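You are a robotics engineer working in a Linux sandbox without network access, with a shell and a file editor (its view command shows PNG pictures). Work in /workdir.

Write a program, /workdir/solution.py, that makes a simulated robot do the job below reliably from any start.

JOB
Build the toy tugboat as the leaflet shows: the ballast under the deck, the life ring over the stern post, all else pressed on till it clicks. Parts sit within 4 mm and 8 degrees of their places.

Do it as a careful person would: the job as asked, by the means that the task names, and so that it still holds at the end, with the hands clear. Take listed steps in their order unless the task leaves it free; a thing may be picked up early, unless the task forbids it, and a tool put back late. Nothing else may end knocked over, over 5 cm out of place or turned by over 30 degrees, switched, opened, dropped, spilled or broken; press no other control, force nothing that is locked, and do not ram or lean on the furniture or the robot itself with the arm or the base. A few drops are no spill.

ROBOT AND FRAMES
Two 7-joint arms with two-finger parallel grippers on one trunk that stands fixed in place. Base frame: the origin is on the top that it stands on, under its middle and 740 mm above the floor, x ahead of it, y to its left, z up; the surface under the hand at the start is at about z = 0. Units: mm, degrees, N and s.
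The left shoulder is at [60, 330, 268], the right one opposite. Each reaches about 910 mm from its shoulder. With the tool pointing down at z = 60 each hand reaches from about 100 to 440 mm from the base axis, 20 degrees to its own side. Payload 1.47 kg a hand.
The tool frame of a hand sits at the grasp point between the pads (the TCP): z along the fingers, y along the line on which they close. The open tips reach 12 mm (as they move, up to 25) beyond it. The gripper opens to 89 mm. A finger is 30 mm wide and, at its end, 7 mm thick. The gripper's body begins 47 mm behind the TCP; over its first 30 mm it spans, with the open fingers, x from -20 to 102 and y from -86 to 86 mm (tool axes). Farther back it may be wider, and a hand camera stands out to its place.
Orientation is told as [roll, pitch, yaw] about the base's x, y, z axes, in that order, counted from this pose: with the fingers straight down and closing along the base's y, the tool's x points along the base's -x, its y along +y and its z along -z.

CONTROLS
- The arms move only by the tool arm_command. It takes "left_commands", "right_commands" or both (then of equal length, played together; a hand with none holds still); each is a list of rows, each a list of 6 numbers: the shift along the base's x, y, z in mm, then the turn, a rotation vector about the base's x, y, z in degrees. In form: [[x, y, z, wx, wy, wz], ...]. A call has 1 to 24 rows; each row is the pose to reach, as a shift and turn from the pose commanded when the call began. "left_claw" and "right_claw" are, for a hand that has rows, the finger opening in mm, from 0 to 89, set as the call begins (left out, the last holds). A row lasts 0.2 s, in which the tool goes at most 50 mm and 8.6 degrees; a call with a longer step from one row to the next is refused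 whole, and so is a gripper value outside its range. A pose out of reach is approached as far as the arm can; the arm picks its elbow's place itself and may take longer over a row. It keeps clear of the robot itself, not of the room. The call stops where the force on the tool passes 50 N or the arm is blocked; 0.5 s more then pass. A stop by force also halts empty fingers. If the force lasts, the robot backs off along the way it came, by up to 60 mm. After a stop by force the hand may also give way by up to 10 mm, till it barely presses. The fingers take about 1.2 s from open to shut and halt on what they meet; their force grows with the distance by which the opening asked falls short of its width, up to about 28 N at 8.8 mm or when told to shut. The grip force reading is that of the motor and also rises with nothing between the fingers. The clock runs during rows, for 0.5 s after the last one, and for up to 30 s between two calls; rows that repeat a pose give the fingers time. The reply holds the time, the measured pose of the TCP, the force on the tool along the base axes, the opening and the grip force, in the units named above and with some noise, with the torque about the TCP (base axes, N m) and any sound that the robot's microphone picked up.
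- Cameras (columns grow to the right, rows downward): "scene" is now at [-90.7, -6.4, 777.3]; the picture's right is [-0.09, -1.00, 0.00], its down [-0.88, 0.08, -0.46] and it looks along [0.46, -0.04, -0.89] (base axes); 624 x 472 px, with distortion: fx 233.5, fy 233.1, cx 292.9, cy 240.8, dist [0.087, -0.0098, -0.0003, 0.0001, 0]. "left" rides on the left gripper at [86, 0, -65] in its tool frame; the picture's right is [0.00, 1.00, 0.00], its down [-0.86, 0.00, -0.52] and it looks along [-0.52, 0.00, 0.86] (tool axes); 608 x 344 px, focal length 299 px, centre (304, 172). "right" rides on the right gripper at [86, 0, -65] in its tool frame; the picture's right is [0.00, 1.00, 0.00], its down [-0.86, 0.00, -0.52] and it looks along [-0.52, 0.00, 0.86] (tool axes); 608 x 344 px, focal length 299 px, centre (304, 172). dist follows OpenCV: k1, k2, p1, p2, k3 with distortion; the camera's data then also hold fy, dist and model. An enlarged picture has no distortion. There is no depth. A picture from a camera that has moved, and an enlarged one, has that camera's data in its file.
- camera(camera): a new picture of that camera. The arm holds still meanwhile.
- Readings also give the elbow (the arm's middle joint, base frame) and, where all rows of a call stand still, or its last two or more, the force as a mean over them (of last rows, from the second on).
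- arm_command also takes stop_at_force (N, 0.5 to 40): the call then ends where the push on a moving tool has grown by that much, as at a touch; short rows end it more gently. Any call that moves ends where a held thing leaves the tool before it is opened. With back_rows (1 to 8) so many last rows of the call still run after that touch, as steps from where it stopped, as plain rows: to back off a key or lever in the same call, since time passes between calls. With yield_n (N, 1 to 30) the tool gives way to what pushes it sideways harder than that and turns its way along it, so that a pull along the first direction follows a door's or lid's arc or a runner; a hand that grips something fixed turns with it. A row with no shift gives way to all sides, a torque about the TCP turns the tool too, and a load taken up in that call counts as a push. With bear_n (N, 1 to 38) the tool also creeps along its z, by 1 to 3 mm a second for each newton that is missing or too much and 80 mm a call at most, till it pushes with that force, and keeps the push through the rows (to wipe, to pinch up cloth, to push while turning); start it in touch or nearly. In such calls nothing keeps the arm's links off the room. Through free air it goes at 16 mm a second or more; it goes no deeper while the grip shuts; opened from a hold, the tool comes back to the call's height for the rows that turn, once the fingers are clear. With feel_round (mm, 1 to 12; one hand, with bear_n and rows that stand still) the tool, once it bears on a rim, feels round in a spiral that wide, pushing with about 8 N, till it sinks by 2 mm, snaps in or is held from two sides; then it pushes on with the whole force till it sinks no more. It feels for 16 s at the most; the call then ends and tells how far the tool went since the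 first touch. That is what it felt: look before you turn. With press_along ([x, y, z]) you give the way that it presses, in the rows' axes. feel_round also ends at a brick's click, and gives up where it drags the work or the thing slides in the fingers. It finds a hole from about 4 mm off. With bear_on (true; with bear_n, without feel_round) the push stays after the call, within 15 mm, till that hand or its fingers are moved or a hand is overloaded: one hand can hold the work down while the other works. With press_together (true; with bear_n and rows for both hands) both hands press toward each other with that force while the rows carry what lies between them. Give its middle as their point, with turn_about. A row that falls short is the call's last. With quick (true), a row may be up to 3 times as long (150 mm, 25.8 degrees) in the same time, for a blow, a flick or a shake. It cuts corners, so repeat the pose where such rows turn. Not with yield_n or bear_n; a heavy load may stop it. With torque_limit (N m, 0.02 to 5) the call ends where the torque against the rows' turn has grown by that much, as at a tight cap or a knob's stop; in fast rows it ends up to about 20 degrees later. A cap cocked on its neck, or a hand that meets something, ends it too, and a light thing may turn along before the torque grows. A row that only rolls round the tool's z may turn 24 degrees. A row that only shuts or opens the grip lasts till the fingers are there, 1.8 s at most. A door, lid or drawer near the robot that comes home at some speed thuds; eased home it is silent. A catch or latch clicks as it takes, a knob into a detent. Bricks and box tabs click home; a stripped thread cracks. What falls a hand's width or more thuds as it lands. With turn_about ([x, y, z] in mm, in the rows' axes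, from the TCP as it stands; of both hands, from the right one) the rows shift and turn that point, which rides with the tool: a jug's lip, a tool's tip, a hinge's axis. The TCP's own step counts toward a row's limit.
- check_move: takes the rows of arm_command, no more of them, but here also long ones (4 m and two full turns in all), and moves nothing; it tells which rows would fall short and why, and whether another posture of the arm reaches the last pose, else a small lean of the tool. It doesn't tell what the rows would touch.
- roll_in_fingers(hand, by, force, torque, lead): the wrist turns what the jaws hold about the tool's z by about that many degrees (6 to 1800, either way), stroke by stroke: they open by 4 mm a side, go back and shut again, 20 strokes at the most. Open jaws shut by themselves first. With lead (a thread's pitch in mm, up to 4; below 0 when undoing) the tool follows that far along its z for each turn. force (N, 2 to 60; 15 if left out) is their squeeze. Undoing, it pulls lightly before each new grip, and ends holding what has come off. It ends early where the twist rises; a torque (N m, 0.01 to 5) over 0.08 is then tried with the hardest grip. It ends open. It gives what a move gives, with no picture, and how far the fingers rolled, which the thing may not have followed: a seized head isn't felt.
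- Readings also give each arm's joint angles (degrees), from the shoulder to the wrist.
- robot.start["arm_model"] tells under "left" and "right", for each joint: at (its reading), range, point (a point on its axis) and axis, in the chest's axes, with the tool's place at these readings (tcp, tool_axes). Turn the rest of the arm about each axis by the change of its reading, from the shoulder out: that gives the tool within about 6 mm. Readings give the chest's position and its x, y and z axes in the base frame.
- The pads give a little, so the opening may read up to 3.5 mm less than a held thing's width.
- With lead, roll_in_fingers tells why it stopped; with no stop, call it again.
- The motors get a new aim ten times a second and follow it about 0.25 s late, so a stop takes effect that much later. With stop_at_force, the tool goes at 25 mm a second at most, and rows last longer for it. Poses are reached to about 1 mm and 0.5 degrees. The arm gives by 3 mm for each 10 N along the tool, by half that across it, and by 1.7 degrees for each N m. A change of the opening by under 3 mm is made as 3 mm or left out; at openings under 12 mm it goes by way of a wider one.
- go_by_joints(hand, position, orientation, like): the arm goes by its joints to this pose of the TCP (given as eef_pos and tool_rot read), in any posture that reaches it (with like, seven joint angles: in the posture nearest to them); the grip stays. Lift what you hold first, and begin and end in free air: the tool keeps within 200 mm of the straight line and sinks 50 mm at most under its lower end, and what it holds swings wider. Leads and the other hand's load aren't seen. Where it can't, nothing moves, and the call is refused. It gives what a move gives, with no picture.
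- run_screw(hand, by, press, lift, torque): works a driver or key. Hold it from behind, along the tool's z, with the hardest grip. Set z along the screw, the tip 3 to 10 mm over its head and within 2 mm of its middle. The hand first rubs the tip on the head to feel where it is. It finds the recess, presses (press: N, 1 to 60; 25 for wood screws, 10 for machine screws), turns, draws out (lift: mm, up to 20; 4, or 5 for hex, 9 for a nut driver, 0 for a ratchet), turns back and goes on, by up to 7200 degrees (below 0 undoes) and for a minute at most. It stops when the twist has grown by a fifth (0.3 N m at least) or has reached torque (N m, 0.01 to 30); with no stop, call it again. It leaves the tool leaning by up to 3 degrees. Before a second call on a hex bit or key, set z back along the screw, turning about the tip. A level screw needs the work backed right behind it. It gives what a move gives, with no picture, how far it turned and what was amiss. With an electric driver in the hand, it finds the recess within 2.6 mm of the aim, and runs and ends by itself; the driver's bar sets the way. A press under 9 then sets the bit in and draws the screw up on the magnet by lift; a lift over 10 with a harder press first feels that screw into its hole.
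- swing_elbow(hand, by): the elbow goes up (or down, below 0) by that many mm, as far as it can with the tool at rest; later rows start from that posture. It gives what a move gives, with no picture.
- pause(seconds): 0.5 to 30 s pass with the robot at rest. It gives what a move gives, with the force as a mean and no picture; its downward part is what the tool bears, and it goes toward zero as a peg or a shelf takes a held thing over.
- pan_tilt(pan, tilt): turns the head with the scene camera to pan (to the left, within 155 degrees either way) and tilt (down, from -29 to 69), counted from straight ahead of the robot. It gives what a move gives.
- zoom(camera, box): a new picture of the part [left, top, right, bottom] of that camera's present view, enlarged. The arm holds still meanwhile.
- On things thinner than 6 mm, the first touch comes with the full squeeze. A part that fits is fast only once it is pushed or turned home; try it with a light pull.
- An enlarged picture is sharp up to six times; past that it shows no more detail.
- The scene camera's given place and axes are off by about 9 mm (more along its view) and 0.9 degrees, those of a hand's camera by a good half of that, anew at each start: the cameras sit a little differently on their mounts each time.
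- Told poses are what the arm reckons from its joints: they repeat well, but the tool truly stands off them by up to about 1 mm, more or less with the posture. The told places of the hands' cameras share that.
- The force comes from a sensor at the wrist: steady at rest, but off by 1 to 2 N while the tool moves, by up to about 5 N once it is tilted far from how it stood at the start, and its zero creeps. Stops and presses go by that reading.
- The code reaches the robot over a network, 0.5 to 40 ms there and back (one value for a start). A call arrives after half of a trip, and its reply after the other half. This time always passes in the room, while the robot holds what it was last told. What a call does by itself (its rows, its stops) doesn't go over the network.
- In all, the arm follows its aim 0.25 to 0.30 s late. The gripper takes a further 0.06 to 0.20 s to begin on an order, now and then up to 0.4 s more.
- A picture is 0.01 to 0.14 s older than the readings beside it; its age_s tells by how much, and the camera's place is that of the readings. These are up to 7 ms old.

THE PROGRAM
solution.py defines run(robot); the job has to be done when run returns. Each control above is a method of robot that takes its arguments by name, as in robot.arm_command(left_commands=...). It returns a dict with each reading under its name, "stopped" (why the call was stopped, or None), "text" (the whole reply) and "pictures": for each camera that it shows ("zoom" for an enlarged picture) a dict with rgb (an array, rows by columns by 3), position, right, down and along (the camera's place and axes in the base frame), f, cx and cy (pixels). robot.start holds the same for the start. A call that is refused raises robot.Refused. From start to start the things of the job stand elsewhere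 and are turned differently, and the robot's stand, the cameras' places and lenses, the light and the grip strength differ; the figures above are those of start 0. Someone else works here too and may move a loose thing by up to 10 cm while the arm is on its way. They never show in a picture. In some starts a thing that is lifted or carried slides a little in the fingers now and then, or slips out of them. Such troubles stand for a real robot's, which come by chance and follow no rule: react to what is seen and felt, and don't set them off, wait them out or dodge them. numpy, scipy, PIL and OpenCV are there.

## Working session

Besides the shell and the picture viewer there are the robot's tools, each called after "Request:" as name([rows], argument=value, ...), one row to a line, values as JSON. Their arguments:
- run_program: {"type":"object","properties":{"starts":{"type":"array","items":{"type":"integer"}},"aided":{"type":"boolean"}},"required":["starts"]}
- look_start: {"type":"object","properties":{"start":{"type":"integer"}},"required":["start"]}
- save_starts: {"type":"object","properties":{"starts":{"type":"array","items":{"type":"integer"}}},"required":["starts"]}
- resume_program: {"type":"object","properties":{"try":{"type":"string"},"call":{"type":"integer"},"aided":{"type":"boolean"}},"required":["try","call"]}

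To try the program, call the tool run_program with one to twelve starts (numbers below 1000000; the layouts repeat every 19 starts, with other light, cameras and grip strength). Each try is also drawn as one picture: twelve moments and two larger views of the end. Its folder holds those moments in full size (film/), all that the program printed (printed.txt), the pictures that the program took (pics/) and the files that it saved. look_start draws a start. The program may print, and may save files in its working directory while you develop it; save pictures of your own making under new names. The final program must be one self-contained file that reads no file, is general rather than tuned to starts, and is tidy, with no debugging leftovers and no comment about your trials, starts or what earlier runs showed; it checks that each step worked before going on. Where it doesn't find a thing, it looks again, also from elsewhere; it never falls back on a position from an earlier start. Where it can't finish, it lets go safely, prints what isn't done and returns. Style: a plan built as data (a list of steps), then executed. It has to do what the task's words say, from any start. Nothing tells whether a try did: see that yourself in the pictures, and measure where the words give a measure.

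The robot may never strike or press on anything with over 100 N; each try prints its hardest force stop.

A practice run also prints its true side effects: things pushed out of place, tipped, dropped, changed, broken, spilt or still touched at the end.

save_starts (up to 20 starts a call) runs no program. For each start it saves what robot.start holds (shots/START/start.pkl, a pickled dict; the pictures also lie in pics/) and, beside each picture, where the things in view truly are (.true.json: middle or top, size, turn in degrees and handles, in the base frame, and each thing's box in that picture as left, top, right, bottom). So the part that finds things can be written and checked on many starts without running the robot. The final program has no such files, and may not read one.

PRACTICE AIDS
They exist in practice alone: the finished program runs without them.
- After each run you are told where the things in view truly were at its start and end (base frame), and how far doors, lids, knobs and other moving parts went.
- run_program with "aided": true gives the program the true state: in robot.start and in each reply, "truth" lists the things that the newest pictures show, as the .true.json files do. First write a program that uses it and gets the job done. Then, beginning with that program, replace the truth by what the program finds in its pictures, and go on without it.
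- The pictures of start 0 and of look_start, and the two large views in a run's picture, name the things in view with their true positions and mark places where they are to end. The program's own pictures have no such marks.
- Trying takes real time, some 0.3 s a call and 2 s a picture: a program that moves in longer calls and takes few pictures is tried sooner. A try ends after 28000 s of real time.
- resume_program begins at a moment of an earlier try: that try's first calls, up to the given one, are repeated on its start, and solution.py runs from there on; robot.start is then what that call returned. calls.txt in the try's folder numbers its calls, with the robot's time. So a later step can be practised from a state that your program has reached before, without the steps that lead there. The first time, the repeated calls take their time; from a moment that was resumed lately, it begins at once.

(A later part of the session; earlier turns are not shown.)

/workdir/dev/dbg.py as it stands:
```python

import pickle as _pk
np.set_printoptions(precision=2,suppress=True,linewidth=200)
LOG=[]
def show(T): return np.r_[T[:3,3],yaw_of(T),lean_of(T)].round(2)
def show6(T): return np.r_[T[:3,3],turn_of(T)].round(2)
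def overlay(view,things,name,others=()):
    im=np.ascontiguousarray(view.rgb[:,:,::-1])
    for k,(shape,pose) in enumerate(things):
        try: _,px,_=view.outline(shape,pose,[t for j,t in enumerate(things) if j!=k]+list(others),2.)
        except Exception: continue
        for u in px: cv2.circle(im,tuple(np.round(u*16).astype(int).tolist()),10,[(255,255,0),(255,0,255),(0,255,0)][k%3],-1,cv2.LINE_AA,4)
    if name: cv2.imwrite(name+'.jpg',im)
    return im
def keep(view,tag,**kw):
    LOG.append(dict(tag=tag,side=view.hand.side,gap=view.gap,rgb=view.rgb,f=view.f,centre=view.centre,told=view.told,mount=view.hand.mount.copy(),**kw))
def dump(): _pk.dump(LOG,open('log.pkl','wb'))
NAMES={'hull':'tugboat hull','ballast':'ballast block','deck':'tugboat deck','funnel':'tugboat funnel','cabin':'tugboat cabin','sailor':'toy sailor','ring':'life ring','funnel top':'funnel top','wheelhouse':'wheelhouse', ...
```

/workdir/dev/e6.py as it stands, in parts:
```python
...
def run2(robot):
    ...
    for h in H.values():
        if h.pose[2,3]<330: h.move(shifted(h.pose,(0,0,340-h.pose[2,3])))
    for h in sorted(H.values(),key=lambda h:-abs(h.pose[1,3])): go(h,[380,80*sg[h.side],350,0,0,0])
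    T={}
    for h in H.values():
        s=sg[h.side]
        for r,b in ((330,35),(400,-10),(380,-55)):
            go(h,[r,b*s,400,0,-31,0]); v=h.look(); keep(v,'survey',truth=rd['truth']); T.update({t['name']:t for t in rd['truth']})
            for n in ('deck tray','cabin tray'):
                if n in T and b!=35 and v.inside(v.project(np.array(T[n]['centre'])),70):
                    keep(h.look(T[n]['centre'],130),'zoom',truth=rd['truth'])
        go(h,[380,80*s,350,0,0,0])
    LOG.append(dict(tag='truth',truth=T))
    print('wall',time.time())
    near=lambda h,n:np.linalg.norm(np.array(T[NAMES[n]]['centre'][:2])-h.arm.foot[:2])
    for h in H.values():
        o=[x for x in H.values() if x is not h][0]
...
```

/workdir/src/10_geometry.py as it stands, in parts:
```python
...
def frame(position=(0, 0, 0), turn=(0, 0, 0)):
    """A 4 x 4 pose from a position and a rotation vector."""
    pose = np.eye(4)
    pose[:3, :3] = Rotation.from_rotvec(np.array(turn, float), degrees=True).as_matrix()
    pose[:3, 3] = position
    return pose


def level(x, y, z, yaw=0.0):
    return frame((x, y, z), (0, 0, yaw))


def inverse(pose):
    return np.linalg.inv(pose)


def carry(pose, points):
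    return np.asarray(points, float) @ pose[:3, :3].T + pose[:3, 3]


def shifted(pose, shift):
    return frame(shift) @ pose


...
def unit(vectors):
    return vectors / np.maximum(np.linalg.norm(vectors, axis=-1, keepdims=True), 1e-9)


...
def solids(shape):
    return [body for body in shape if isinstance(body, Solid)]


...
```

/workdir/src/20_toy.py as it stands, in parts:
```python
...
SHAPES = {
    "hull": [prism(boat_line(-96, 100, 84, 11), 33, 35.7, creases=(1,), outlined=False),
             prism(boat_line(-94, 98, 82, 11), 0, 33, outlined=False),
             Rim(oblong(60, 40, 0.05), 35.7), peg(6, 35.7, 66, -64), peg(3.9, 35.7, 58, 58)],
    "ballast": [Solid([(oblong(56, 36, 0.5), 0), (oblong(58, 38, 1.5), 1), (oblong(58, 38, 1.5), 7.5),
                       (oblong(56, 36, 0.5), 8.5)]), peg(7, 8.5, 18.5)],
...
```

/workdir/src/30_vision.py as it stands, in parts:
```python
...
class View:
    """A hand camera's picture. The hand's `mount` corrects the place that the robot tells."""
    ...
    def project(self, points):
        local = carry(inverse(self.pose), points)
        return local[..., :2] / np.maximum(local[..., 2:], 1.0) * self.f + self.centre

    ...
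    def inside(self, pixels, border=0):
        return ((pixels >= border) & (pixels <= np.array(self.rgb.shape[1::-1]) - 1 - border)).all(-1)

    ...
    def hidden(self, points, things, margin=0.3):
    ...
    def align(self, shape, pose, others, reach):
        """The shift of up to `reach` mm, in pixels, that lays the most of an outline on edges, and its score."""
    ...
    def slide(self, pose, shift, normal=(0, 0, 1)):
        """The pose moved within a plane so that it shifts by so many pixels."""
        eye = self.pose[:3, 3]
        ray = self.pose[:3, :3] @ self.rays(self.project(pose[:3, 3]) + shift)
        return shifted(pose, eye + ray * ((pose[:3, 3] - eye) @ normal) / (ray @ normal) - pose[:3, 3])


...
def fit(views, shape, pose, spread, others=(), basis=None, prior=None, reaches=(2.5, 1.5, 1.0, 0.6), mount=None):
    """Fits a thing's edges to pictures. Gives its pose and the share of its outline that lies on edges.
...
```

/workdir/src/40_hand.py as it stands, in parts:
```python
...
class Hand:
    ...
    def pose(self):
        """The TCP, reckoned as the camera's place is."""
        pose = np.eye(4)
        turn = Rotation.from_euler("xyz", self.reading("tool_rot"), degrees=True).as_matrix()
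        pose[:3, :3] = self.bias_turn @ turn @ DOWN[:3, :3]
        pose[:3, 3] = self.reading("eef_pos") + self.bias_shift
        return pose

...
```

```bash
cd /workdir; for n in 10 2 16; do echo == $n; grep -E "^(left|right) [a-z]" runs/011_start$n/printed.txt | sed 's/it does with the tool.*//; s/short by//; s/ and 0.0//' | awk '{$1=$1};1' | cut -c1-150 | grep -vE "^right (funnel|lamp|cabin).*\[(1[0-9][0-9]|20[0-9])\. "; done; python3 - <<'EOF'
import pickle,cv2,numpy as np
rows=[]
for n in (10,2,16,12):
    L=pickle.load(open(f'runs/011_start{n}/log.pkl','rb'))
    ims=[e['rgb'][:,:,::-1] for e in L if e['tag']=='survey']
    rows+= [np.hstack(ims[:3]),np.hstack(ims[3:])]
cv2.imwrite('pics/a.png',np.vstack(rows[:4])); cv2.imwrite('pics/b.png',np.vstack(rows[4:]))
EOF
```

```text
== 10
left ballast [177. -33. 32. 0. 0.] [ 33. -43. 0. 181. 0. 35. -0.] 80.0 ok
left ballast [177. -33. 32. 0. 10.] [ 33. -27. 0. 179. 0. 38. -0.] 0.0 ok
left ballast [177. -33. 32. 0. 20.] [ 33. -16. 0. 170. 0. 46. -0.] 0.0 ok
left ballast [177. -33. 32. 0. 30.] [ 33. -6. 0. 161. 0. 54. -0.] 0.0 ok
left ballast [177. -33. 32. 45. 15.] [ 32. -25. -9. 177. 8. 40. 29.] 0.0 ok
left ballast [177. -33. 32. -45. 15.] [ 34. -25. 9. 177. -8. 40. -29.] 0.0 ok
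left funnel [630. -79. 32. 0. 0.] [79. 44. 0. 86. -0. 50. 0.] 0.0 row 5, 6, 7 (row 5: ARM; 84.0 mm and 9.0; NONE)
left funnel [630. -79. 32. 0. -10.] [79. 39. 0. 99. -0. 32. 0.] 0.0 row 5, 6, 7 (row 5: ARM; 83.0 mm and 9.0; NONE)
left funnel [630. -79. 32. 0. -20.] [ 79. 36. 0. 109. -0. 15. 0.] 0.0 row 5, 6, 7 (row 5: ARM; 80.0 mm and 8.0; NONE)
left funnel [630. -79. 32. 60. 0.] [79. 44. 0. 86. -0. 50. 60.] 0.0 row 5, 6, 7 (row 5: ARM; 56.0 mm and 4.0; NONE;
left funnel [630. -79. 32. -60. 0.] [ 79. 44. 0. 86. -0. 50. -60.] 0.0 row 5, 6, 7 (row 5: ARM; 86.0 mm and 11.0; NONE;
left funnel [630. -79. 32. 120. 0.] [ 79. 44. 0. 86. -0. 50. 120.] 0.0 row 5, 6, 7 (row 5: ARM; 53.0 mm and 1.0; NONE;
left funnel [ 630. -79. 32. -120. 0.] [ 79. 44. 0. 86. -0. 50. -120.] 0.0 row 5, 6, 7 (row 5: ARM; 86.0 mm and 15.0; NONE;
left funnel top [702. -80. 32. 0. 0.] [80. 62. 0. 54. -0. 64. 0.] 0.0 row 5, 6, 7 (row 5: ARM; 86.0 mm and 9.0; NONE)
left funnel top [702. -80. 32. 0. -10.] [80. 52. 0. 75. -0. 43. 0.] 0.0 row 5, 6, 7 (row 5: ARM; 83.0 mm and 9.0; NONE)
left funnel top [702. -80. 32. 0. -20.] [80. 47. 0. 88. -0. 24. 0.] 0.0 row 5, 6, 7 (row 5: ARM; 82.0 mm and 9.0; NONE)
left funnel top [702. -80. 32. 60. 0.] [80. 62. 0. 54. -0. 64. 60.] 0.0 row 5, 6, 7 (row 5: ARM; 57.0 mm and 4.0; NONE;
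left funnel top [702. -80. 32. -60. 0.] [ 80. 62. 0. 54. -0. 64. -60.] 0.0 row 5, 6, 7 (row 5: ARM; 87.0 mm and 12.0; NONE)
left funnel top [702. -80. 32. 120. 0.] [ 80. 62. 0. 54. -0. 64. 120.] 0.0 row 5, 6, 7 (row 5: ARM; 54.0 mm and 1.0; NONE)
left funnel top [ 702. -80. 32. -120. 0.] [ 80. 62. 0. 54. -0. 64. -120.] 0.0 row 5, 6, 7 (row 5: ARM; 86.0 mm and 15.0; NONE;
== 2
left ballast [146. -7. 32. 0. 0.] [ 7. -116. -0. 181. -0. 97. -0.] 182.0 row 7 (row 7: joint 2, 4 at its end ; 58.0 mm; OTHER)
left ballast [146. -7. 32. 0. 10.] [ 7. -39. -0. 181. -0. 44. -0.] 42.0 ok
left ballast [146. -7. 32. 0. 20.] [ 7. -23. -0. 176. -0. 48. -0.] 0.0 ok
left ballast [146. -7. 32. 0. 30.] [ 7. -11. -0. 167. -0. 54. -0.] 0.0 ok
left ballast [146. -7. 32. 45. 15.] [ 2. -35. -8. 181. 5. 44. 30.] 23.0 ok
left ballast [146. -7. 32. -45. 15.] [ 12. -35. 8. 181. -5. 44. -30.] 22.0 ok
left ring [172. -34. 32. 0. 0.] [ 34. -48. -0. 181. -0. 39. -0.] 96.0 ok
left ring [172. -34. 32. 0. 10.] [ 34. -29. -0. 180. -0. 39. -0.] 0.0 ok
left ring [172. -34. 32. 0. 20.] [ 34. -17. -0. 171. -0. 46. -0.] 0.0 ok
left ring [172. -34. 32. 0. 30.] [ 34. -7. -0. 162. -0. 54. -0.] 0.0 ok
left ring [172. -34. 32. 45. 15.] [ 32. -26. -9. 178. 7. 40. 30.] 0.0 ok
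left ring [172. -34. 32. -45. 15.] [ 35. -26. 9. 178. -7. 40. -30.] 0.0 ok
left funnel top [604. -77. 32. 0. 0.] [77. 40. -0. 94. -0. 46. -0.] 0.0 row 5, 6, 7 (row 5: ARM; 58.0 mm and 5.0; NONE;
left funnel top [604. -77. 32. 0. -10.] [ 77. 35. -0. 106. -0. 29. -0.] 0.0 row 5, 6, 7 (row 5: ARM; 56.0 mm and 6.0; NONE;
left funnel top [604. -77. 32. 0. -20.] [ 77. 32. -0. 116. 0. 12. -0.] 0.0 row 5, 6, 7 (row 5: ARM; 55.0 mm and 6.0; OTHER)
left funnel top [604. -77. 32. 60. 0.] [77. 40. -0. 94. -0. 46. 60.] 0.0 row 5, 6, 7 (row 5: ARM; 21.0 mm and 1.0; NONE;
left funnel top [604. -77. 32. -60. 0.] [ 77. 40. -0. 94. -0. 46. -60.] 0.0 row 5, 6, 7 (row 5: ARM; 47.0 mm and 6.0; NONE;
left funnel top [604. -77. 32. 120. 0.] [ 77. 40. -0. 94. -0. 46. 120.] 0.0 row 5, 6, 7 (row 5: ARM; 20.0 mm; NONE;
left funnel top [ 604. -77. 32. -120. 0.] [ 77. 40. -0. 94. -0. 46. -120.] 0.0 row 5, 6, 7 (row 5: ARM; 59.0 mm and 10.0; NONE;
left lamp [672. -79. 32. 0. 0.] [79. 54. -0. 69. -0. 57. -0.] 0.0 row 5, 6, 7 (row 5: ARM; 79.0 mm and 8.0; NONE)
left lamp [672. -79. 32. 0. -10.] [79. 46. -0. 86. -0. 38. -0.] 0.0 row 5, 6, 7 (row 5: ARM; 77.0 mm and 8.0; NONE)
left lamp [672. -79. 32. 0. -20.] [79. 42. -0. 97. -0. 20. -0.] 0.0 row 5, 6, 7 (row 5: ARM; 74.0 mm and 8.0; NONE)
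left lamp [672. -79. 32. 60. 0.] [79. 53. -0. 69. -0. 57. 60.] 0.0 row 5, 6, 7 (row 5: ARM; 46.0 mm and 3.0; NONE;
left lamp [672. -79. 32. -60. 0.] [ 79. 54. -0. 69. -0. 57. -60.] 0.0 row 5, 6, 7 (row 5: ARM; 71.0 mm and 10.0; NONE)
left lamp [672. -79. 32. 120. 0.] [ 79. 53. -0. 69. -0. 57. 120.] 0.0 row 5, 6, 7 (row 5: ARM; 46.0 mm and 1.0; NONE;
left lamp [ 672. -79. 32. -120. 0.] [ 79. 54. -0. 69. -0. 57. -120.] 0.0 row 5, 6, 7 (row 5: ARM; 80.0 mm and 14.0; NONE;
right ballast [658. 77. 32. 0. 0.] [77. 50. -0. 75. -0. 54. -0.] 0.0 row 5, 6, 7 (row 5: ARM; 35.0 mm and 4.0; NONE;
right ballast [658. 77. 32. 0. -10.] [77. 44. -0. 90. -0. 36. -0.] 0.0 row 5, 6, 7 (row 5: ARM; 37.0 mm and 4.0; NONE;
right ballast [658. 77. 32. 0. -20.] [ 77. 40. -0. 101. -0. 18. -0.] 0.0 row 5, 6, 7 (row 5: ARM; 37.0 mm and 4.0; NONE;
right ballast [658. 77. 32. 60. 0.] [ 77. 50. -0. 75. -0. 54. -60.] 0.0 row 5, 6, 7 (row 5: ARM; 6.0 mm and 1.0; NONE;
right ballast [658. 77. 32. -60. 0.] [77. 50. -0. 75. -0. 54. 60.] 0.0 row 6, 7 (row 6: ARM; 214.0 mm; NONE;
right ballast [658. 77. 32. 120. 0.] [ 77. 50. -0. 75. -0. 54. -120.] 0.0 row 5, 6, 7 (row 5: ARM; 47.0 mm and 8.0; NONE;
right ballast [ 658. 77. 32. -120. 0.] [ 77. 50. -0. 75. -0. 54. 120.] 0.0 row 5, 6, 7 (row 5: ARM; 6.0 mm; NONE;
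== 16
left ballast [177. 29. 32. 0. 0.] [-29. -43. -0. 181. -0. 35. -0.] 81.0 ok
left ballast [177. 29. 32. 0. 10.] [-29. -27. -0. 179. -0. 38. -0.] 0.0 ok
left ballast [177. 29. 32. 0. 20.] [-29. -16. -0. 170. -0. 46. -0.] 0.0 ok
left ballast [177. 29. 32. 0. 30.] [-29. -6. 0. 161. -0. 54. -0.] 0.0 ok
left ballast [177. 29. 32. 45. 15.] [-30. -25. -9. 177. 8. 40. 29.] 0.0 ok
left ballast [177. 29. 32. -45. 15.] [-28. -25. 9. 177. -8. 40. -30.] 0.0 ok
left sailor [138. -20. 32. 0. 0.] [ 20. -116. -0. 181. -0. 100. -0.] 170.0 row 6, 7 (row 6: joint 2, 4 at its end ; 6.0 mm; OTHER)
left sailor [138. -20. 32. 0. 10.] [ 20. -43. -0. 181. -0. 47. -0.] 60.0 ok
left sailor [138. -20. 32. 0. 20.] [ 20. -26. -0. 177. -0. 48. -0.] 0.0 ok
left sailor [138. -20. 32. 0. 30.] [ 20. -13. 0. 169. -0. 54. -0.] 0.0 ok
left sailor [138. -20. 32. 45. 15.] [ 14. -38. -8. 181. 4. 46. 30.] 39.0 ok
left sailor [138. -20. 32. -45. 15.] [ 26. -38. 8. 181. -4. 46. -30.] 39.0 ok
left ring [141. 5. 32. 0. 0.] [ -5. -116. -0. 181. -0. 99. -0.] 174.0 row 6, 7 (row 6: joint 2, 4 at its end ; 5.0 mm; OTHER)
left ring [141. 5. 32. 0. 10.] [ -5. -42. -0. 181. -0. 46. -0.] 54.0 ok
left ring [141. 5. 32. 0. 20.] [ -5. -25. -0. 177. -0. 48. -0.] 0.0 ok
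left ring [141. 5. 32. 0. 30.] [ -5. -12. 0. 168. -0. 54. -0.] 0.0 ok
left ring [141. 5. 32. 45. 15.] [-11. -37. -8. 181. 4. 46. 30.] 34.0 ok
left ring [141. 5. 32. -45. 15.] [ 1. -37. 8. 181. -4. 46. -30.] 34.0 ok
right sailor [627. 78. 32. 0. 0.] [78. 44. -0. 87. 0. 49. 0.] 0.0 row 6, 7 (row 6: ARM; 202.0 mm; NONE;
right sailor [627. 78. 32. 0. -10.] [ 78. 38. -0. 100. 0. 32. 0.] 0.0 row 6, 7 (row 6: ARM; 202.0 mm; NONE;
right sailor [627. 78. 32. 0. -20.] [ 78. 35. -0. 110. 0. 15. 0.] 0.0 row 6, 7 (row 6: ARM; 202.0 mm; NONE;
right sailor [627. 78. 32. 60. 0.] [ 78. 44. -0. 87. 0. 49. -60.] 0.0 row 6, 7 (row 6: ARM; 150.0 mm; NONE;
right sailor [627. 78. 32. -60. 0.] [78. 44. -0. 87. 0. 49. 60.] 0.0 row 6, 7 (row 6: ARM; 99.0 mm; OTHER)
right sailor [627. 78. 32. 120. 0.] [ 78. 44. -0. 87. 0. 49. -120.] 0.0 row 6, 7 (row 6: ARM; 200.0 mm; OTHER)
right sailor [ 627. 78. 32. -120. 0.] [ 78. 44. -0. 87. 0. 49. 120.] 0.0 ok
right ring [686. 78. 32. 0. 0.] [78. 57. -0. 63. 0. 60. 0.] 0.0 row 6, 7 (row 6: ARM; 223.0 mm; NONE)
right ring [686. 78. 32. 0. -10.] [78. 49. -0. 81. 0. 40. 0.] 0.0 row 6, 7 (row 6: ARM; 223.0 mm; NONE;
right ring [686. 78. 32. 0. -20.] [78. 45. -0. 93. 0. 22. 0.] 0.0 row 6, 7 (row 6: ARM; 223.0 mm; NONE;
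right ring [686. 78. 32. 60. 0.] [ 78. 57. -0. 63. 0. 60. -60.] 0.0 row 6, 7 (row 6: ARM; 169.0 mm; OTHER)
right ring [686. 78. 32. -60. 0.] [78. 57. -0. 63. 0. 60. 60.] 0.0 ok
right ring [686. 78. 32. 120. 0.] [ 78. 57. -0. 63. 0. 60. -120.] 0.0 row 6, 7 (row 6: ARM; 221.0 mm; NONE;
right ring [ 686. 78. 32. -120. 0.] [ 78. 57. -0. 63. 0. 60. 120.] 0.0 ok
```

View /workdir/pics/a.png

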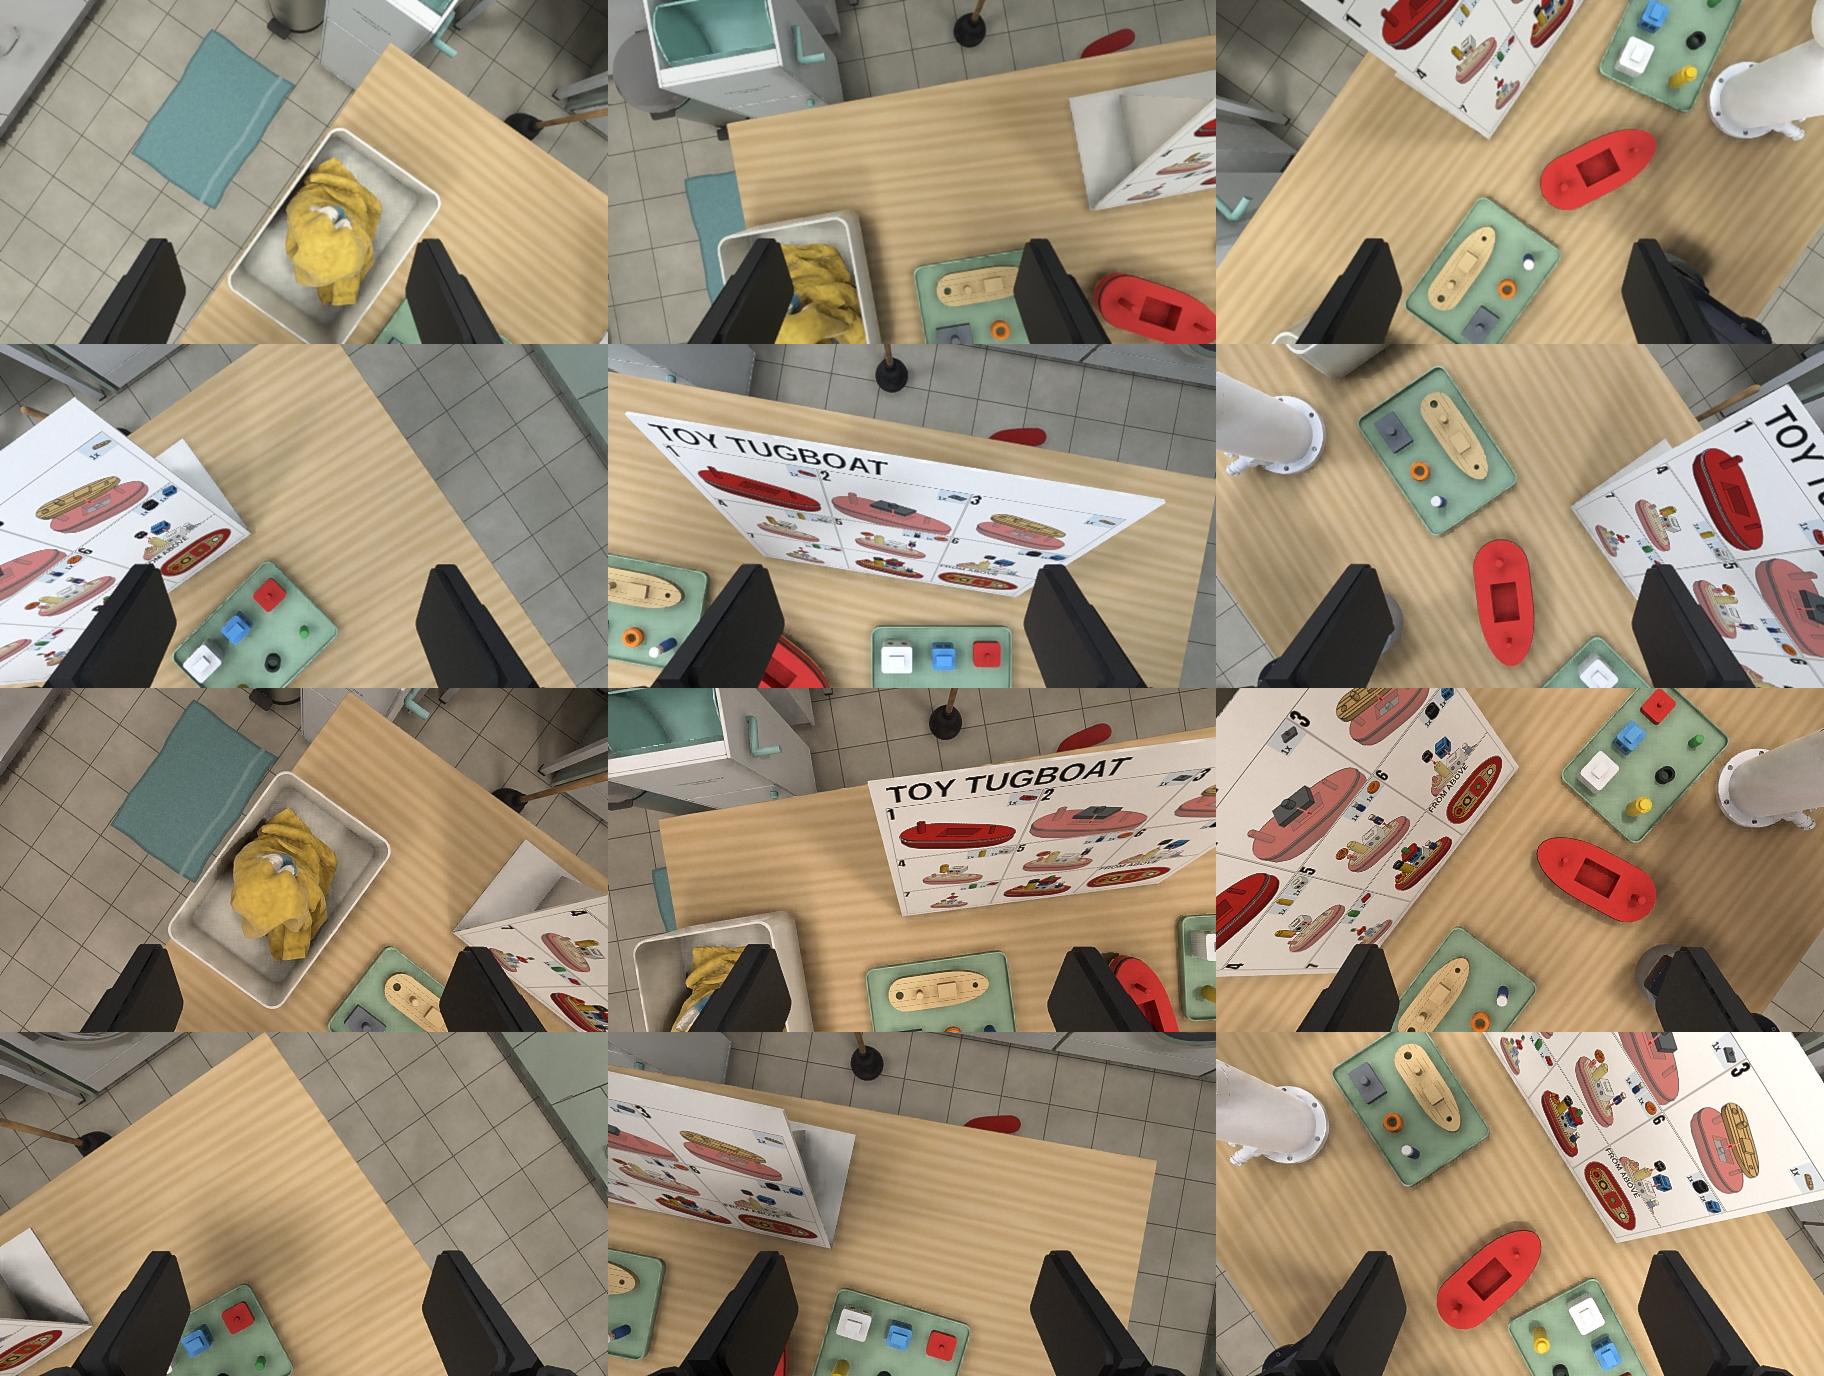

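View /workdir/pics/b.png

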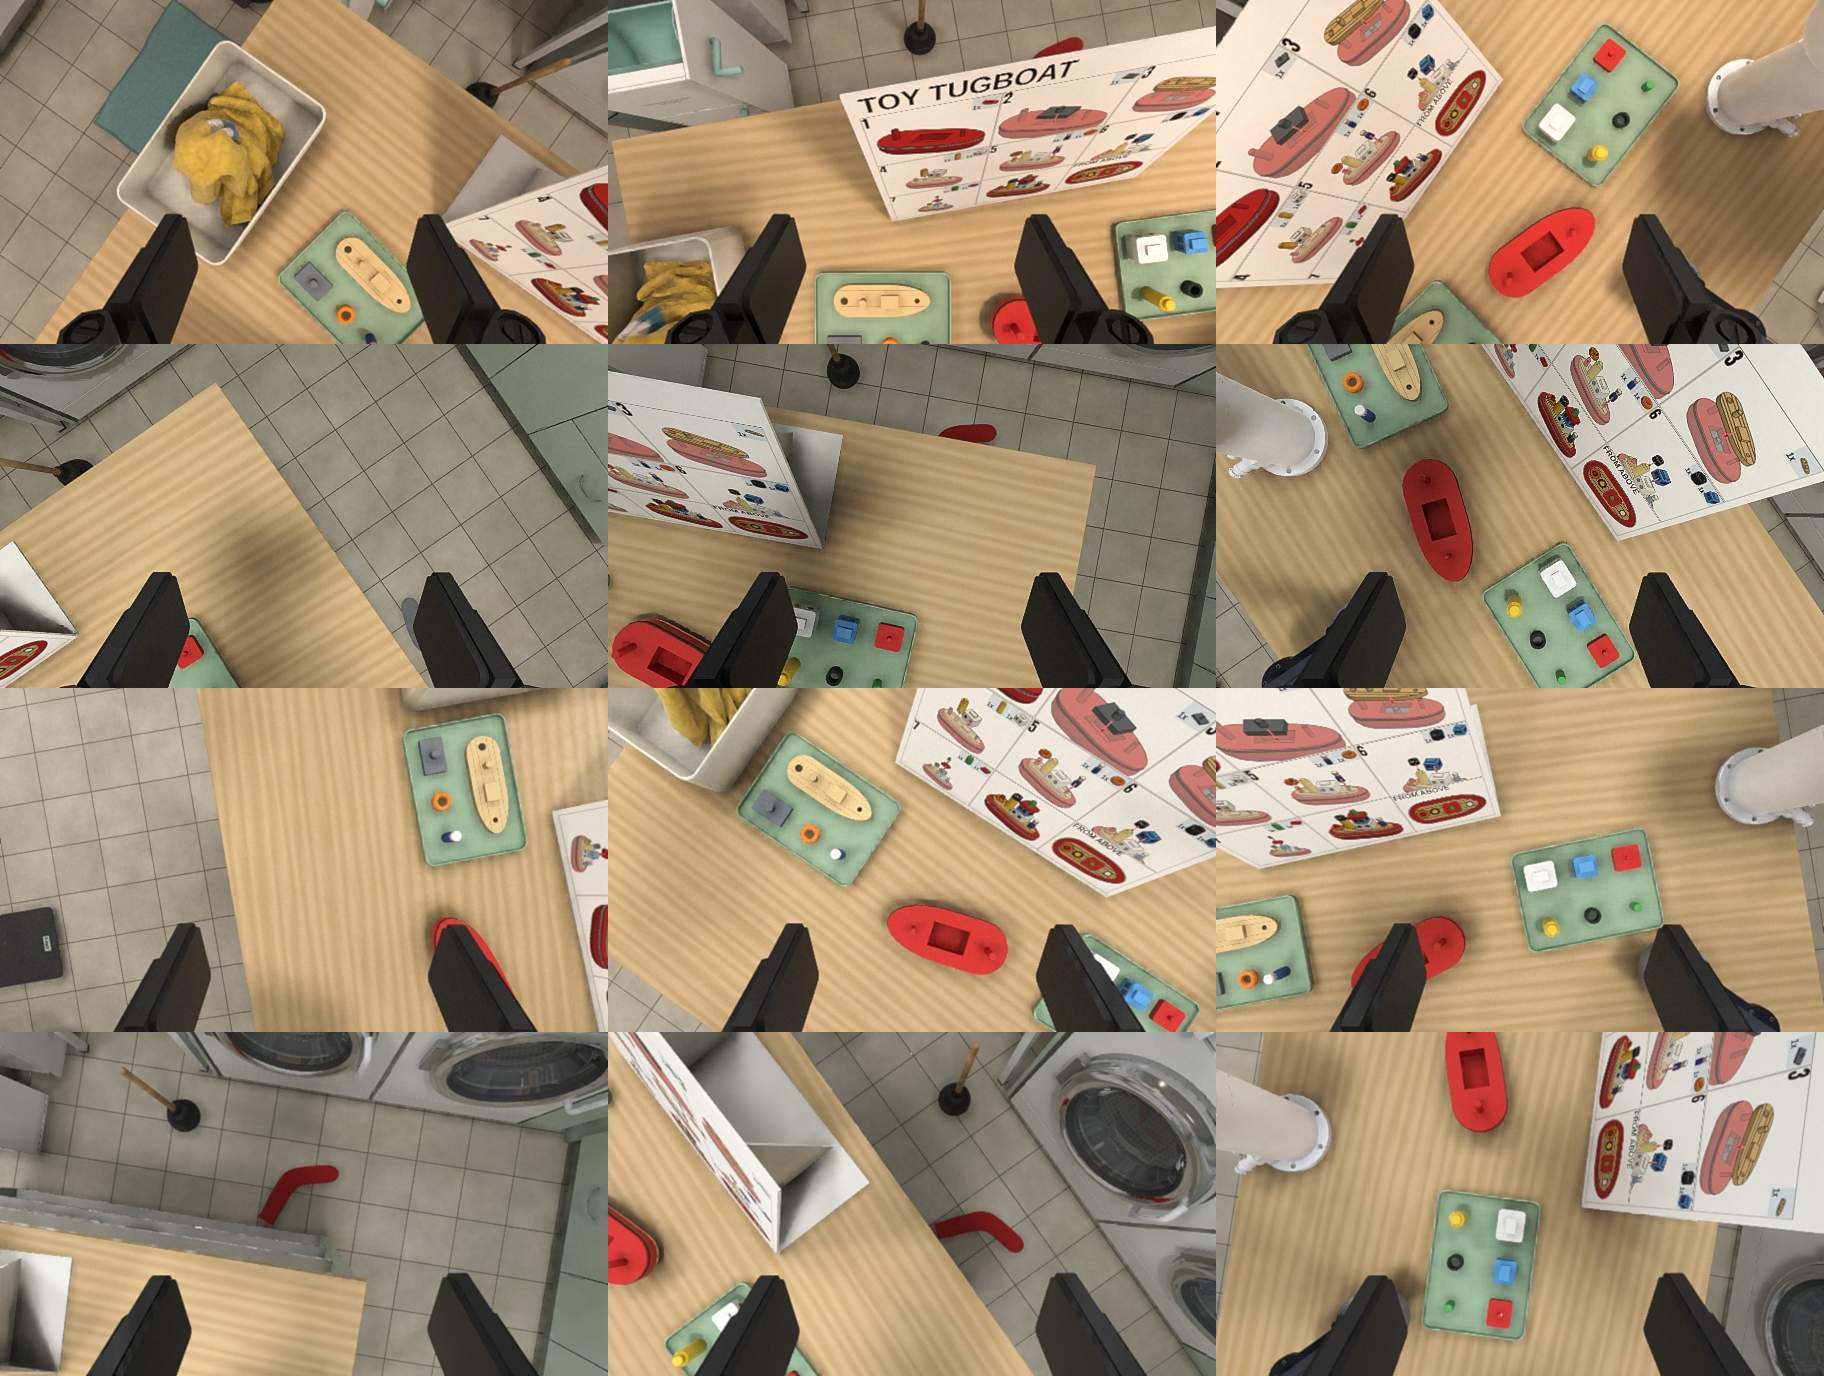

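```bash
cd /workdir; cat > dev/off.py <<'EOF'
import pickle,time,glob,sys
exec(''.join(open(f).read() for f in sorted(glob.glob('/workdir/src/[1-6]*.py'))))
exec(open('/workdir/dev/dbg.py').read())
class FH:
    def __init__(s,side,mount,gap=89): s.side,s.mount,s.gap=side,mount,gap; s.white=np.ones(3)
def mkview(e,hand=None):
    h=hand or FH(e['side'],e['mount'].copy()); h.gap=e['gap']; T=e['told']
    return View(dict(rgb=e['rgb'],f=e['f'],cx=e['centre'][0]+.5,cy=e['centre'][1]+.5,right=T[:3,0],down=T[:3,1],along=T[:3,2],position=T[:3,3]),h)
def load(run): return pickle.load(open(f'/workdir/runs/{run}/log.pkl','rb'))
def tposes(T):
    P={}
    for n,m in NAMES.items():
        if m in T:
            t=T[m]; P[n]=level(*t['centre'][:2],0 if n=='hull' else 4.3,t['yaw'])
            if n=='hull': P[n]=P[n]@frame((-2,0,0))
            if n=='deck': P[n]=P[n]@frame((1,0,0))
    return P
EOF
cat > dev/c1.py <<'EOF'
exec(open('/workdir/dev/off.py').read())
import matplotlib; matplotlib.use('Agg')
EOF
python3 dev/c1.py; cat > dev/c1.py <<'EOF'
exec(open('/workdir/dev/off.py').read())
R={}
for n in (10,2,16,12):
    L=load(f'011_start{n}'); T=L[[e['tag'] for e in L].index('truth')]['truth']; P=tposes(T)
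    for e in L:
        if e['tag'] not in('survey','zoom'): continue
        v=mkview(e); im=cv2.GaussianBlur(v.rgb.astype(np.float32),(0,0),1)+4
        lg=np.log(im); c=np.dstack([lg[...,0]-lg[...,1],lg[...,2]-lg[...,1],lg.mean(2)])
        m=(c[...,0]>.08)&(c[...,0]<.45)&(c[...,1]<-.25)&(c[...,1]>-.75); w=np.median(c[m],0)
        print(n,e['side'],e['tag'],w,m.mean().round(2))
        for k,p in P.items():
            sh=SHAPES[k]; 
            if not v.inside(v.project(p[:3,3]),15) or v.hidden(p[None,:3,3],[v.fingers],5)[0]: continue
            s,sc=v.align(sh,p,(),18); p=v.slide(p,s)
            if sc<.5: continue
            mask=np.zeros(im.shape[:2],np.uint8)
            for b in solids(sh): cv2.fillConvexPoly(mask,cv2.convexHull(v.project(carry(p,b.points)).round().astype(np.int32)),1)
            mask=cv2.erode(mask,np.ones((5,5)))>0
            if mask.sum()>3: R.setdefault(k,[]).append(c[mask]-w)
        for k in('deck tray','cabin tray'):
            if k in T:
                px=v.project(carry(level(*T[k]['centre'],T[k]['yaw']),[[x,0,0] for x in range(-100,100,5)])); ok=v.inside(px,5)
                if ok.sum()>20: R.setdefault('tray',[]).append(c[tuple(px[ok].round().astype(int).T[::-1])]-w)
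for k,r in R.items():
    med=np.array([np.median(x,0) for x in r]); a=np.vstack(r)
    print(k,len(r),'median',np.median(med,0),'sd of medians',med.std(0),'p10',np.percentile(a,10,0),'p90',np.percentile(a,90,0))
EOF
python3 dev/c1.py
```

```text
10 left survey [ 0.14 -0.29  5.14] 0.25
10 left survey [ 0.14 -0.29  5.02] 0.37
10 left survey [ 0.14 -0.29  5.1 ] 0.5
10 right survey [ 0.12 -0.26  5.03] 0.04
10 right survey [ 0.13 -0.26  5.03] 0.08
10 right survey [ 0.13 -0.26  4.98] 0.14
10 right zoom [ 0.13 -0.26  5.02] 0.28
2 left survey [ 0.2  -0.33  4.95] 0.25
2 left survey [ 0.21 -0.33  4.97] 0.31
2 left survey [ 0.21 -0.33  4.95] 0.43
2 right survey [ 0.17 -0.3   5.1 ] 0.38
2 right survey [ 0.18 -0.3   5.02] 0.37
2 right survey [ 0.18 -0.31  5.03] 0.46
2 right zoom [ 0.18 -0.31  4.96] 0.56
16 left survey [ 0.22 -0.36  5.02] 0.33
16 left survey [ 0.23 -0.36  5.04] 0.33
16 left survey [ 0.23 -0.36  5.06] 0.44
16 left zoom [ 0.23 -0.36  5.11] 0.59
16 right survey [ 0.16 -0.31  5.1 ] 0.32
16 right survey [ 0.16 -0.32  4.98] 0.34
16 right survey [ 0.16 -0.32  4.95] 0.48
12 left survey [ 0.17 -0.3   5.14] 0.47
12 left survey [ 0.17 -0.3   5.15] 0.52
12 left zoom [ 0.17 -0.31  5.02] 0.59
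12 left survey [ 0.17 -0.31  5.06] 0.55
12 left zoom [ 0.17 -0.31  5.11] 0.59
12 right survey [ 0.15 -0.28  5.15] 0.14
12 right survey [ 0.16 -0.28  5.14] 0.3
12 right survey [ 0.16 -0.29  5.02] 0.49
12 right zoom [ 0.16 -0.3   4.95] 0.55
deck 14 median [-0.02 -0.01  0.13] sd of medians [0.01 0.01 0.07] p10 [-0.04 -0.04 -0.12] p90 [-0.    0.01  0.22]
tray 31 median [-0.32  0.12  0.01] sd of medians [0.05 0.03 0.32] p10 [-0.33  0.11 -0.23] p90 [-0.31  0.15  0.12]
hull 8 median [ 1.09  0.23 -0.55] sd of medians [0.01 0.01 0.13] p10 [ 1.03  0.2  -1.06] p90 [ 1.18  0.25 -0.46]
ballast 9 median [-0.2   0.34 -0.3 ] sd of medians [0.   0.01 0.04] p10 [-0.21  0.33 -0.53] p90 [-0.2   0.35 -0.19]
funnel 10 median [-0.03 -0.72 -0.12] sd of medians [0.02 0.04 0.09] p10 [-0.1  -0.96 -0.37] p90 [ 0.02 -0.4   0.07]
cabin 15 median [-0.16  0.29  0.45] sd of medians [0.02 0.02 0.12] p10 [-0.23  0.27  0.27] p90 [-0.15  0.31  0.5 ]
sailor 10 median [-0.16  0.3   0.12] sd of medians [0.01 0.02 0.26] p10 [-0.45  0.28 -1.  ] p90 [-0.15  0.71  0.46]
ring 12 median [ 0.33 -0.48 -0.32] sd of medians [0.03 0.05 0.12] p10 [-0.04 -0.65 -0.87] p90 [ 0.43  0.   -0.21]
funnel top 11 median [-0.28  0.2  -1.04] sd of medians [0.02 0.02 0.17] p10 [-0.34  0.11 -1.48] p90 [-0.2   0.3  -0.66]
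wheelhouse 16 median [-0.66  0.59 -0.04] sd of medians [0.01 0.01 0.14] p10 [-0.69  0.52 -0.54] p90 [-0.6   0.62  0.06]
roof 13 median [ 1.07  0.22 -0.51] sd of medians [0.02 0.01 0.12] p10 [ 0.91  0.2  -0.7 ] p90 [ 1.09  0.24 -0.45]
lamp 8 median [-0.74 -0.24 -0.33] sd of medians [0.01 0.02 0.1 ] p10 [-0.77 -0.27 -0.72] p90 [-0.66 -0.19 -0.18]Traceback (most recent call last):
  File "/workdir/dev/c1.py", line 2, in <module>
    import matplotlib; matplotlib.use('Agg')
    ^^^^^^^^^^^^^^^^^
ModuleNotFoundError: No module named 'matplotlib'
```

```bash
cd /workdir; cat > dev/h1.py <<'EOF'
exec(open('/workdir/dev/off.py').read())
ims=[]
for run in('007_start1','009_start1','010_start1'):
    L=load(run); ref={}
    for e in L:
        if e['tag'] not in('held','inhand','aim') or 'name' not in e or (e['tag']=='aim' and run!='007_start1'): continue
        n=e['name']; sh=SHAPES[n]; v=mkview(e)
        mid=frame((0,0,np.mean([min(b.points[:,2].min() for b in sh),max(b.points[:,2].max() for b in sh)])))
        def free(p):
            basis=v.tool.copy(); basis[:3,3]=(p@mid)[:3,3]
            return fit([v],sh,p,[3,.3,3,.3,6,.3 if n!='ballast' else 2],basis=basis)
        if e['tag']=='held':
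            p,q=free(e['pose']); ref[n]=inverse(v.tool)@p; print(run,n,'ref',show6(inverse(e['pose']@mid)@p@mid),round(q,2)); continue
        if e.get('done') or n not in ref: continue
        t=time.time(); p0=v.tool@ref[n]; basis=v.tool.copy(); basis[:3,3]=(p0@mid)[:3,3]; ray=unit(basis[:3,3]-v.pose[:3,3]); C=[]
        for pitch in range(-24,25,4):
            for d in(-6,0,6):
                p=shifted(basis@frame(turn=(0,pitch,0))@inverse(basis)@p0,ray*d); s,sc=v.align(sh,p,(),8); C.append((sc,v.slide(p,s*[0,1],ray)))
        C.sort(key=lambda c:-c[0]); F=[free(p0)]+[free(c[1]) for c in C[:4]]
        print('     ',' | '.join(f"{show6(inverse(p0@mid)@p@mid)[[0,2,4]].round(1)} {q:.2f}" for p,q in F),round(time.time()-t,1),e['gap'])
        if run=='007_start1': ref.pop(n)
        ims.append(overlay(v,[(sh,max(F,key=lambda f:f[1])[0])],None))
ims+=[ims[0]*0]*(-len(ims)%5)
cv2.imwrite('/workdir/pics/a.png',cv2.resize(np.vstack([np.hstack(ims[i:i+5]) for i in range(0,len(ims),5)]),None,fx=.64,fy=.64,interpolation=cv2.INTER_AREA))
EOF
python3 dev/h1.py
```

```text
007_start1 ballast ref [-0.05 -0.01  0.08 -0.    0.1  -0.03] 0.92
      [-0.   0.1 -0.1] 0.83 | [-0.   0.1 -0.1] 0.83 | [ -1.8   2.4 -11.8] 0.49 | [-0.   0.  -0.1] 0.83 | [-0.   0.1 -0.1] 0.83 0.6 14.1
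007_start1 deck ref [-0.    0.    0.01 -0.    0.   -0.  ] 0.95
      [ 0.3 -1.8 -1.8] 0.30 | [-0.3 -6.8 -0.6] 0.90 | [-0.3 -6.8 -0.6] 0.90 | [-1.1 -0.3 -7. ] 0.49 | [-1.7 -5.  -4. ] 0.52 1.4 52.9
007_start1 funnel ref [-0.03 -0.    0.03  0.02 -0.07  0.01] 0.94
      [-0.1  0.2 -0.2] 0.87 | [-0.   0.2 -0.1] 0.86 | [-5.1  4.3 -7.3] 0.64 | [ -7.3   0.8 -18.6] 0.59 | [ -6.8  -1.1 -20.4] 0.51 0.7 24.1
007_start1 cabin ref [ 0.09  0.01 -0.07  0.12 -0.11  0.03] 0.85
      [0.4 0.  0.5] 0.71 | [0.2 0.5 1.8] 0.80 | [0.2 0.5 1.8] 0.80 | [0.4 0.  0.5] 0.71 | [-0.1  0.4 -8.1] 0.54 1.0 42.2
007_start1 sailor ref [ 0.41  0.01 -0.42  0.03  0.62  0.01] 0.93
      [ 2.7 -1.3 -2.1] 0.67 | [ 3.2 -1.6 -2.3] 0.62 | [ 2.7 -1.3 -2.1] 0.67 | [ -9.3   6.6 -10.8] 0.40 | [  3.2   8.2 -26.9] 0.49 0.6 17.8
007_start1 ring ref [ 0.95 -0.01 -1.   -0.03 -2.19  0.01] 0.94
      [-0.1  0.1  0.6] 0.91 | [-0.1  0.1  0.6] 0.91 | [ 1.5 -1.7 -2.1] 0.85 | [-0.1  0.2  0.8] 0.91 | [ 1.6 -1.8 -2.3] 0.85 0.5 30.3
007_start1 funnel top ref [ 0.13  0.   -0.12  0.02 -0.24 -0.02] 0.93
      [ 0.5 -0.5 -0.2] 0.81 | [ 0.6 -0.6 -0.2] 0.82 | [ 0.5 -0.5 -0.2] 0.81 | [ 0.6 -0.6 -0.2] 0.82 | [ 0.5 -0.4 -0.1] 0.80 0.6 24.8
007_start1 wheelhouse ref [ 0.19  0.02 -0.13  0.09 -0.43 -0.01] 0.86
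      [-0.   0.1  1.7] 0.81 | [-0.   0.1  1.7] 0.81 | [-0.   0.1  1.7] 0.81 | [-0.8  0.3 -6.9] 0.74 | [-0.8  0.3 -7. ] 0.74 0.9 34.0
007_start1 roof ref [ 0.14 -0.01 -0.14  0.05 -0.19  0.01] 0.99
      [-0.2  0.4  1. ] 0.92 | [-0.1  0.4  1. ] 0.92 | [-0.1  0.4  1. ] 0.92 | [ -5.1   5.4 -36.2] 0.62 | [ -3.9   3.8 -36.2] 0.64 0.8 40.0
007_start1 lamp ref [ 0.53 -0.02 -0.5  -0.01  0.21  0.  ] 0.95
      [ 1.  -1.   0.4] 0.89 | [ 1.  -1.   0.3] 0.89 | [ 1.4 -1.3  0.8] 0.89 | [ 1.  -1.   0.4] 0.88 | [ 1.1 -1.   0.6] 0.88 0.5 15.9
009_start1 deck ref [ 0.02 -0.01 -0.08  0.04  0.   -0.  ] 0.91
      [ 0.2 -2.7  1.6] 0.87 | [ 0.1 -2.7  1.6] 0.86 | [ 0.2 -2.7  1.5] 0.86 | [ 0.2 -2.7  1.5] 0.86 | [-0.3 -1.9 -1.9] 0.53 1.3 54.0
009_start1 funnel ref [ 0.72 -0.01 -0.8  -0.01  0.37  0.03] 0.95
      [-0.1  0.1 -0.3] 0.93 | [-0.1  0.1 -0.3] 0.93 | [-3.7  3.2 -5.3] 0.61 | [ -5.4  -2.1 -18.2] 0.61 | [-0.2  0.2 -0.4] 0.93 0.7 24.1
009_start1 cabin ref [ 0.7  -0.   -0.67  0.1  -0.19 -0.1 ] 0.9
      [-0.3  0.  -0.6] 0.76 | [-0.3  0.  -0.6] 0.76 | [-0.8  2.  -3. ] 0.62 | [-4.5 -3.8 12.7] 0.48 | [-0.3  1.   2.4] 0.54 0.8 42.2
010_start1 deck ref [ 0.01  0.   -0.06 -0.01 -0.    0.  ] 0.88
      [-0.1  0.1 -0.1] 0.87 | [-0.1  0.1 -0.1] 0.88 | [-0.1  0.1 -0.1] 0.86 | [-0.1  0.1 -0.1] 0.88 | [-1.6  7.3 -8.5] 0.57 1.3 54.0
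010_start1 funnel ref [ 0.79 -0.01 -0.86 -0.06  0.42  0.  ] 0.96
      [-0.1  0.6 -0.1] 0.90 | [-0.1  0.6 -0.1] 0.90 | [-5.8  5.6 -7.6] 0.57 | [-0.   0.6 -0.1] 0.90 | [-0.2  0.7 -0.3] 0.91 0.7 23.7
010_start1 cabin ref [ 0.65 -0.03 -0.64  0.1  -0.18 -0.13] 0.87
      [-0.4  0.6  0.2] 0.34 | [-0.6 -5.4 -2.1] 0.63 | [-0.3 -5.1 -0.3] 0.71 | [-0.9 -2.5 -3.3] 0.56 | [-0.8 -6.6 -7. ] 0.55 0.8 42.2
010_start1 sailor ref [ 2.13 -0.03 -2.38 -0.06  1.17  0.  ] 0.92
      [-0.9  2.5 -8.5] 0.71 | [0.2 3.6 0.2] 0.92 | [0.2 3.6 0.2] 0.92 | [ -7.3   9.1 -12.5] 0.69 | [ -7.1   8.9 -12.4] 0.71 0.6 17.8
010_start1 ring ref [ 0.56 -0.01 -0.58 -0.01 -1.63 -0.01] 0.91
      [ 1.6 -1.2  9. ] 0.74 | [ 2.9 -0.1 -4.8] 0.90 | [ 0.7  2.2 -1.2] 0.93 | [ 2.9 -0.1 -5. ] 0.88 | [ 0.7  2.3 -1.1] 0.93 0.4 30.3
010_start1 funnel top ref [ 0.68 -0.03 -0.65  0.06 -0.28 -0.01] 0.93
      [ 0.5  0.9 -2.6] 0.33 | [ 0.2  5.2 -0.2] 0.86 | [ 0.1  5.3 -0.1] 0.87 | [ 0.1  5.3 -0.1] 0.87 | [ 0.2  5.2 -0.2] 0.86 0.6 24.8
010_start1 wheelhouse ref [ 0.33  0.   -0.36  0.07  0.34 -0.06] 0.9
      [ 0.4 -0.3  0.1] 0.84 | [ 0.4 -0.3  0.1] 0.84 | [ 0.6 -0.7 -1.4] 0.82 | [-0.3 -0.2 -8.4] 0.72 | [ 0.3 -0.2  0.1] 0.84 0.8 34.0
010_start1 roof ref [ 0.96 -0.03 -1.    0.04 -0.74 -0.1 ] 0.99
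      [-0.1  0.1  0.1] 0.98 | [-0.1  0.2  0.2] 0.98 | [-0.1  0.2  0.2] 0.98 | [-0.   0.1  0.1] 0.98 | [-0.  0.  0.] 0.98 0.7 40.0
010_start1 lamp ref [ 2.09 -0.09 -1.94  0.02  0.2   0.  ] 0.96
      [0.5 1.3 1. ] 0.93 | [0.6 1.2 1.5] 0.93 | [0.4 1.3 0.9] 0.93 | [0.4 1.4 0.7] 0.93 | [1.1 0.7 3. ] 0.86 0.4 15.9
```

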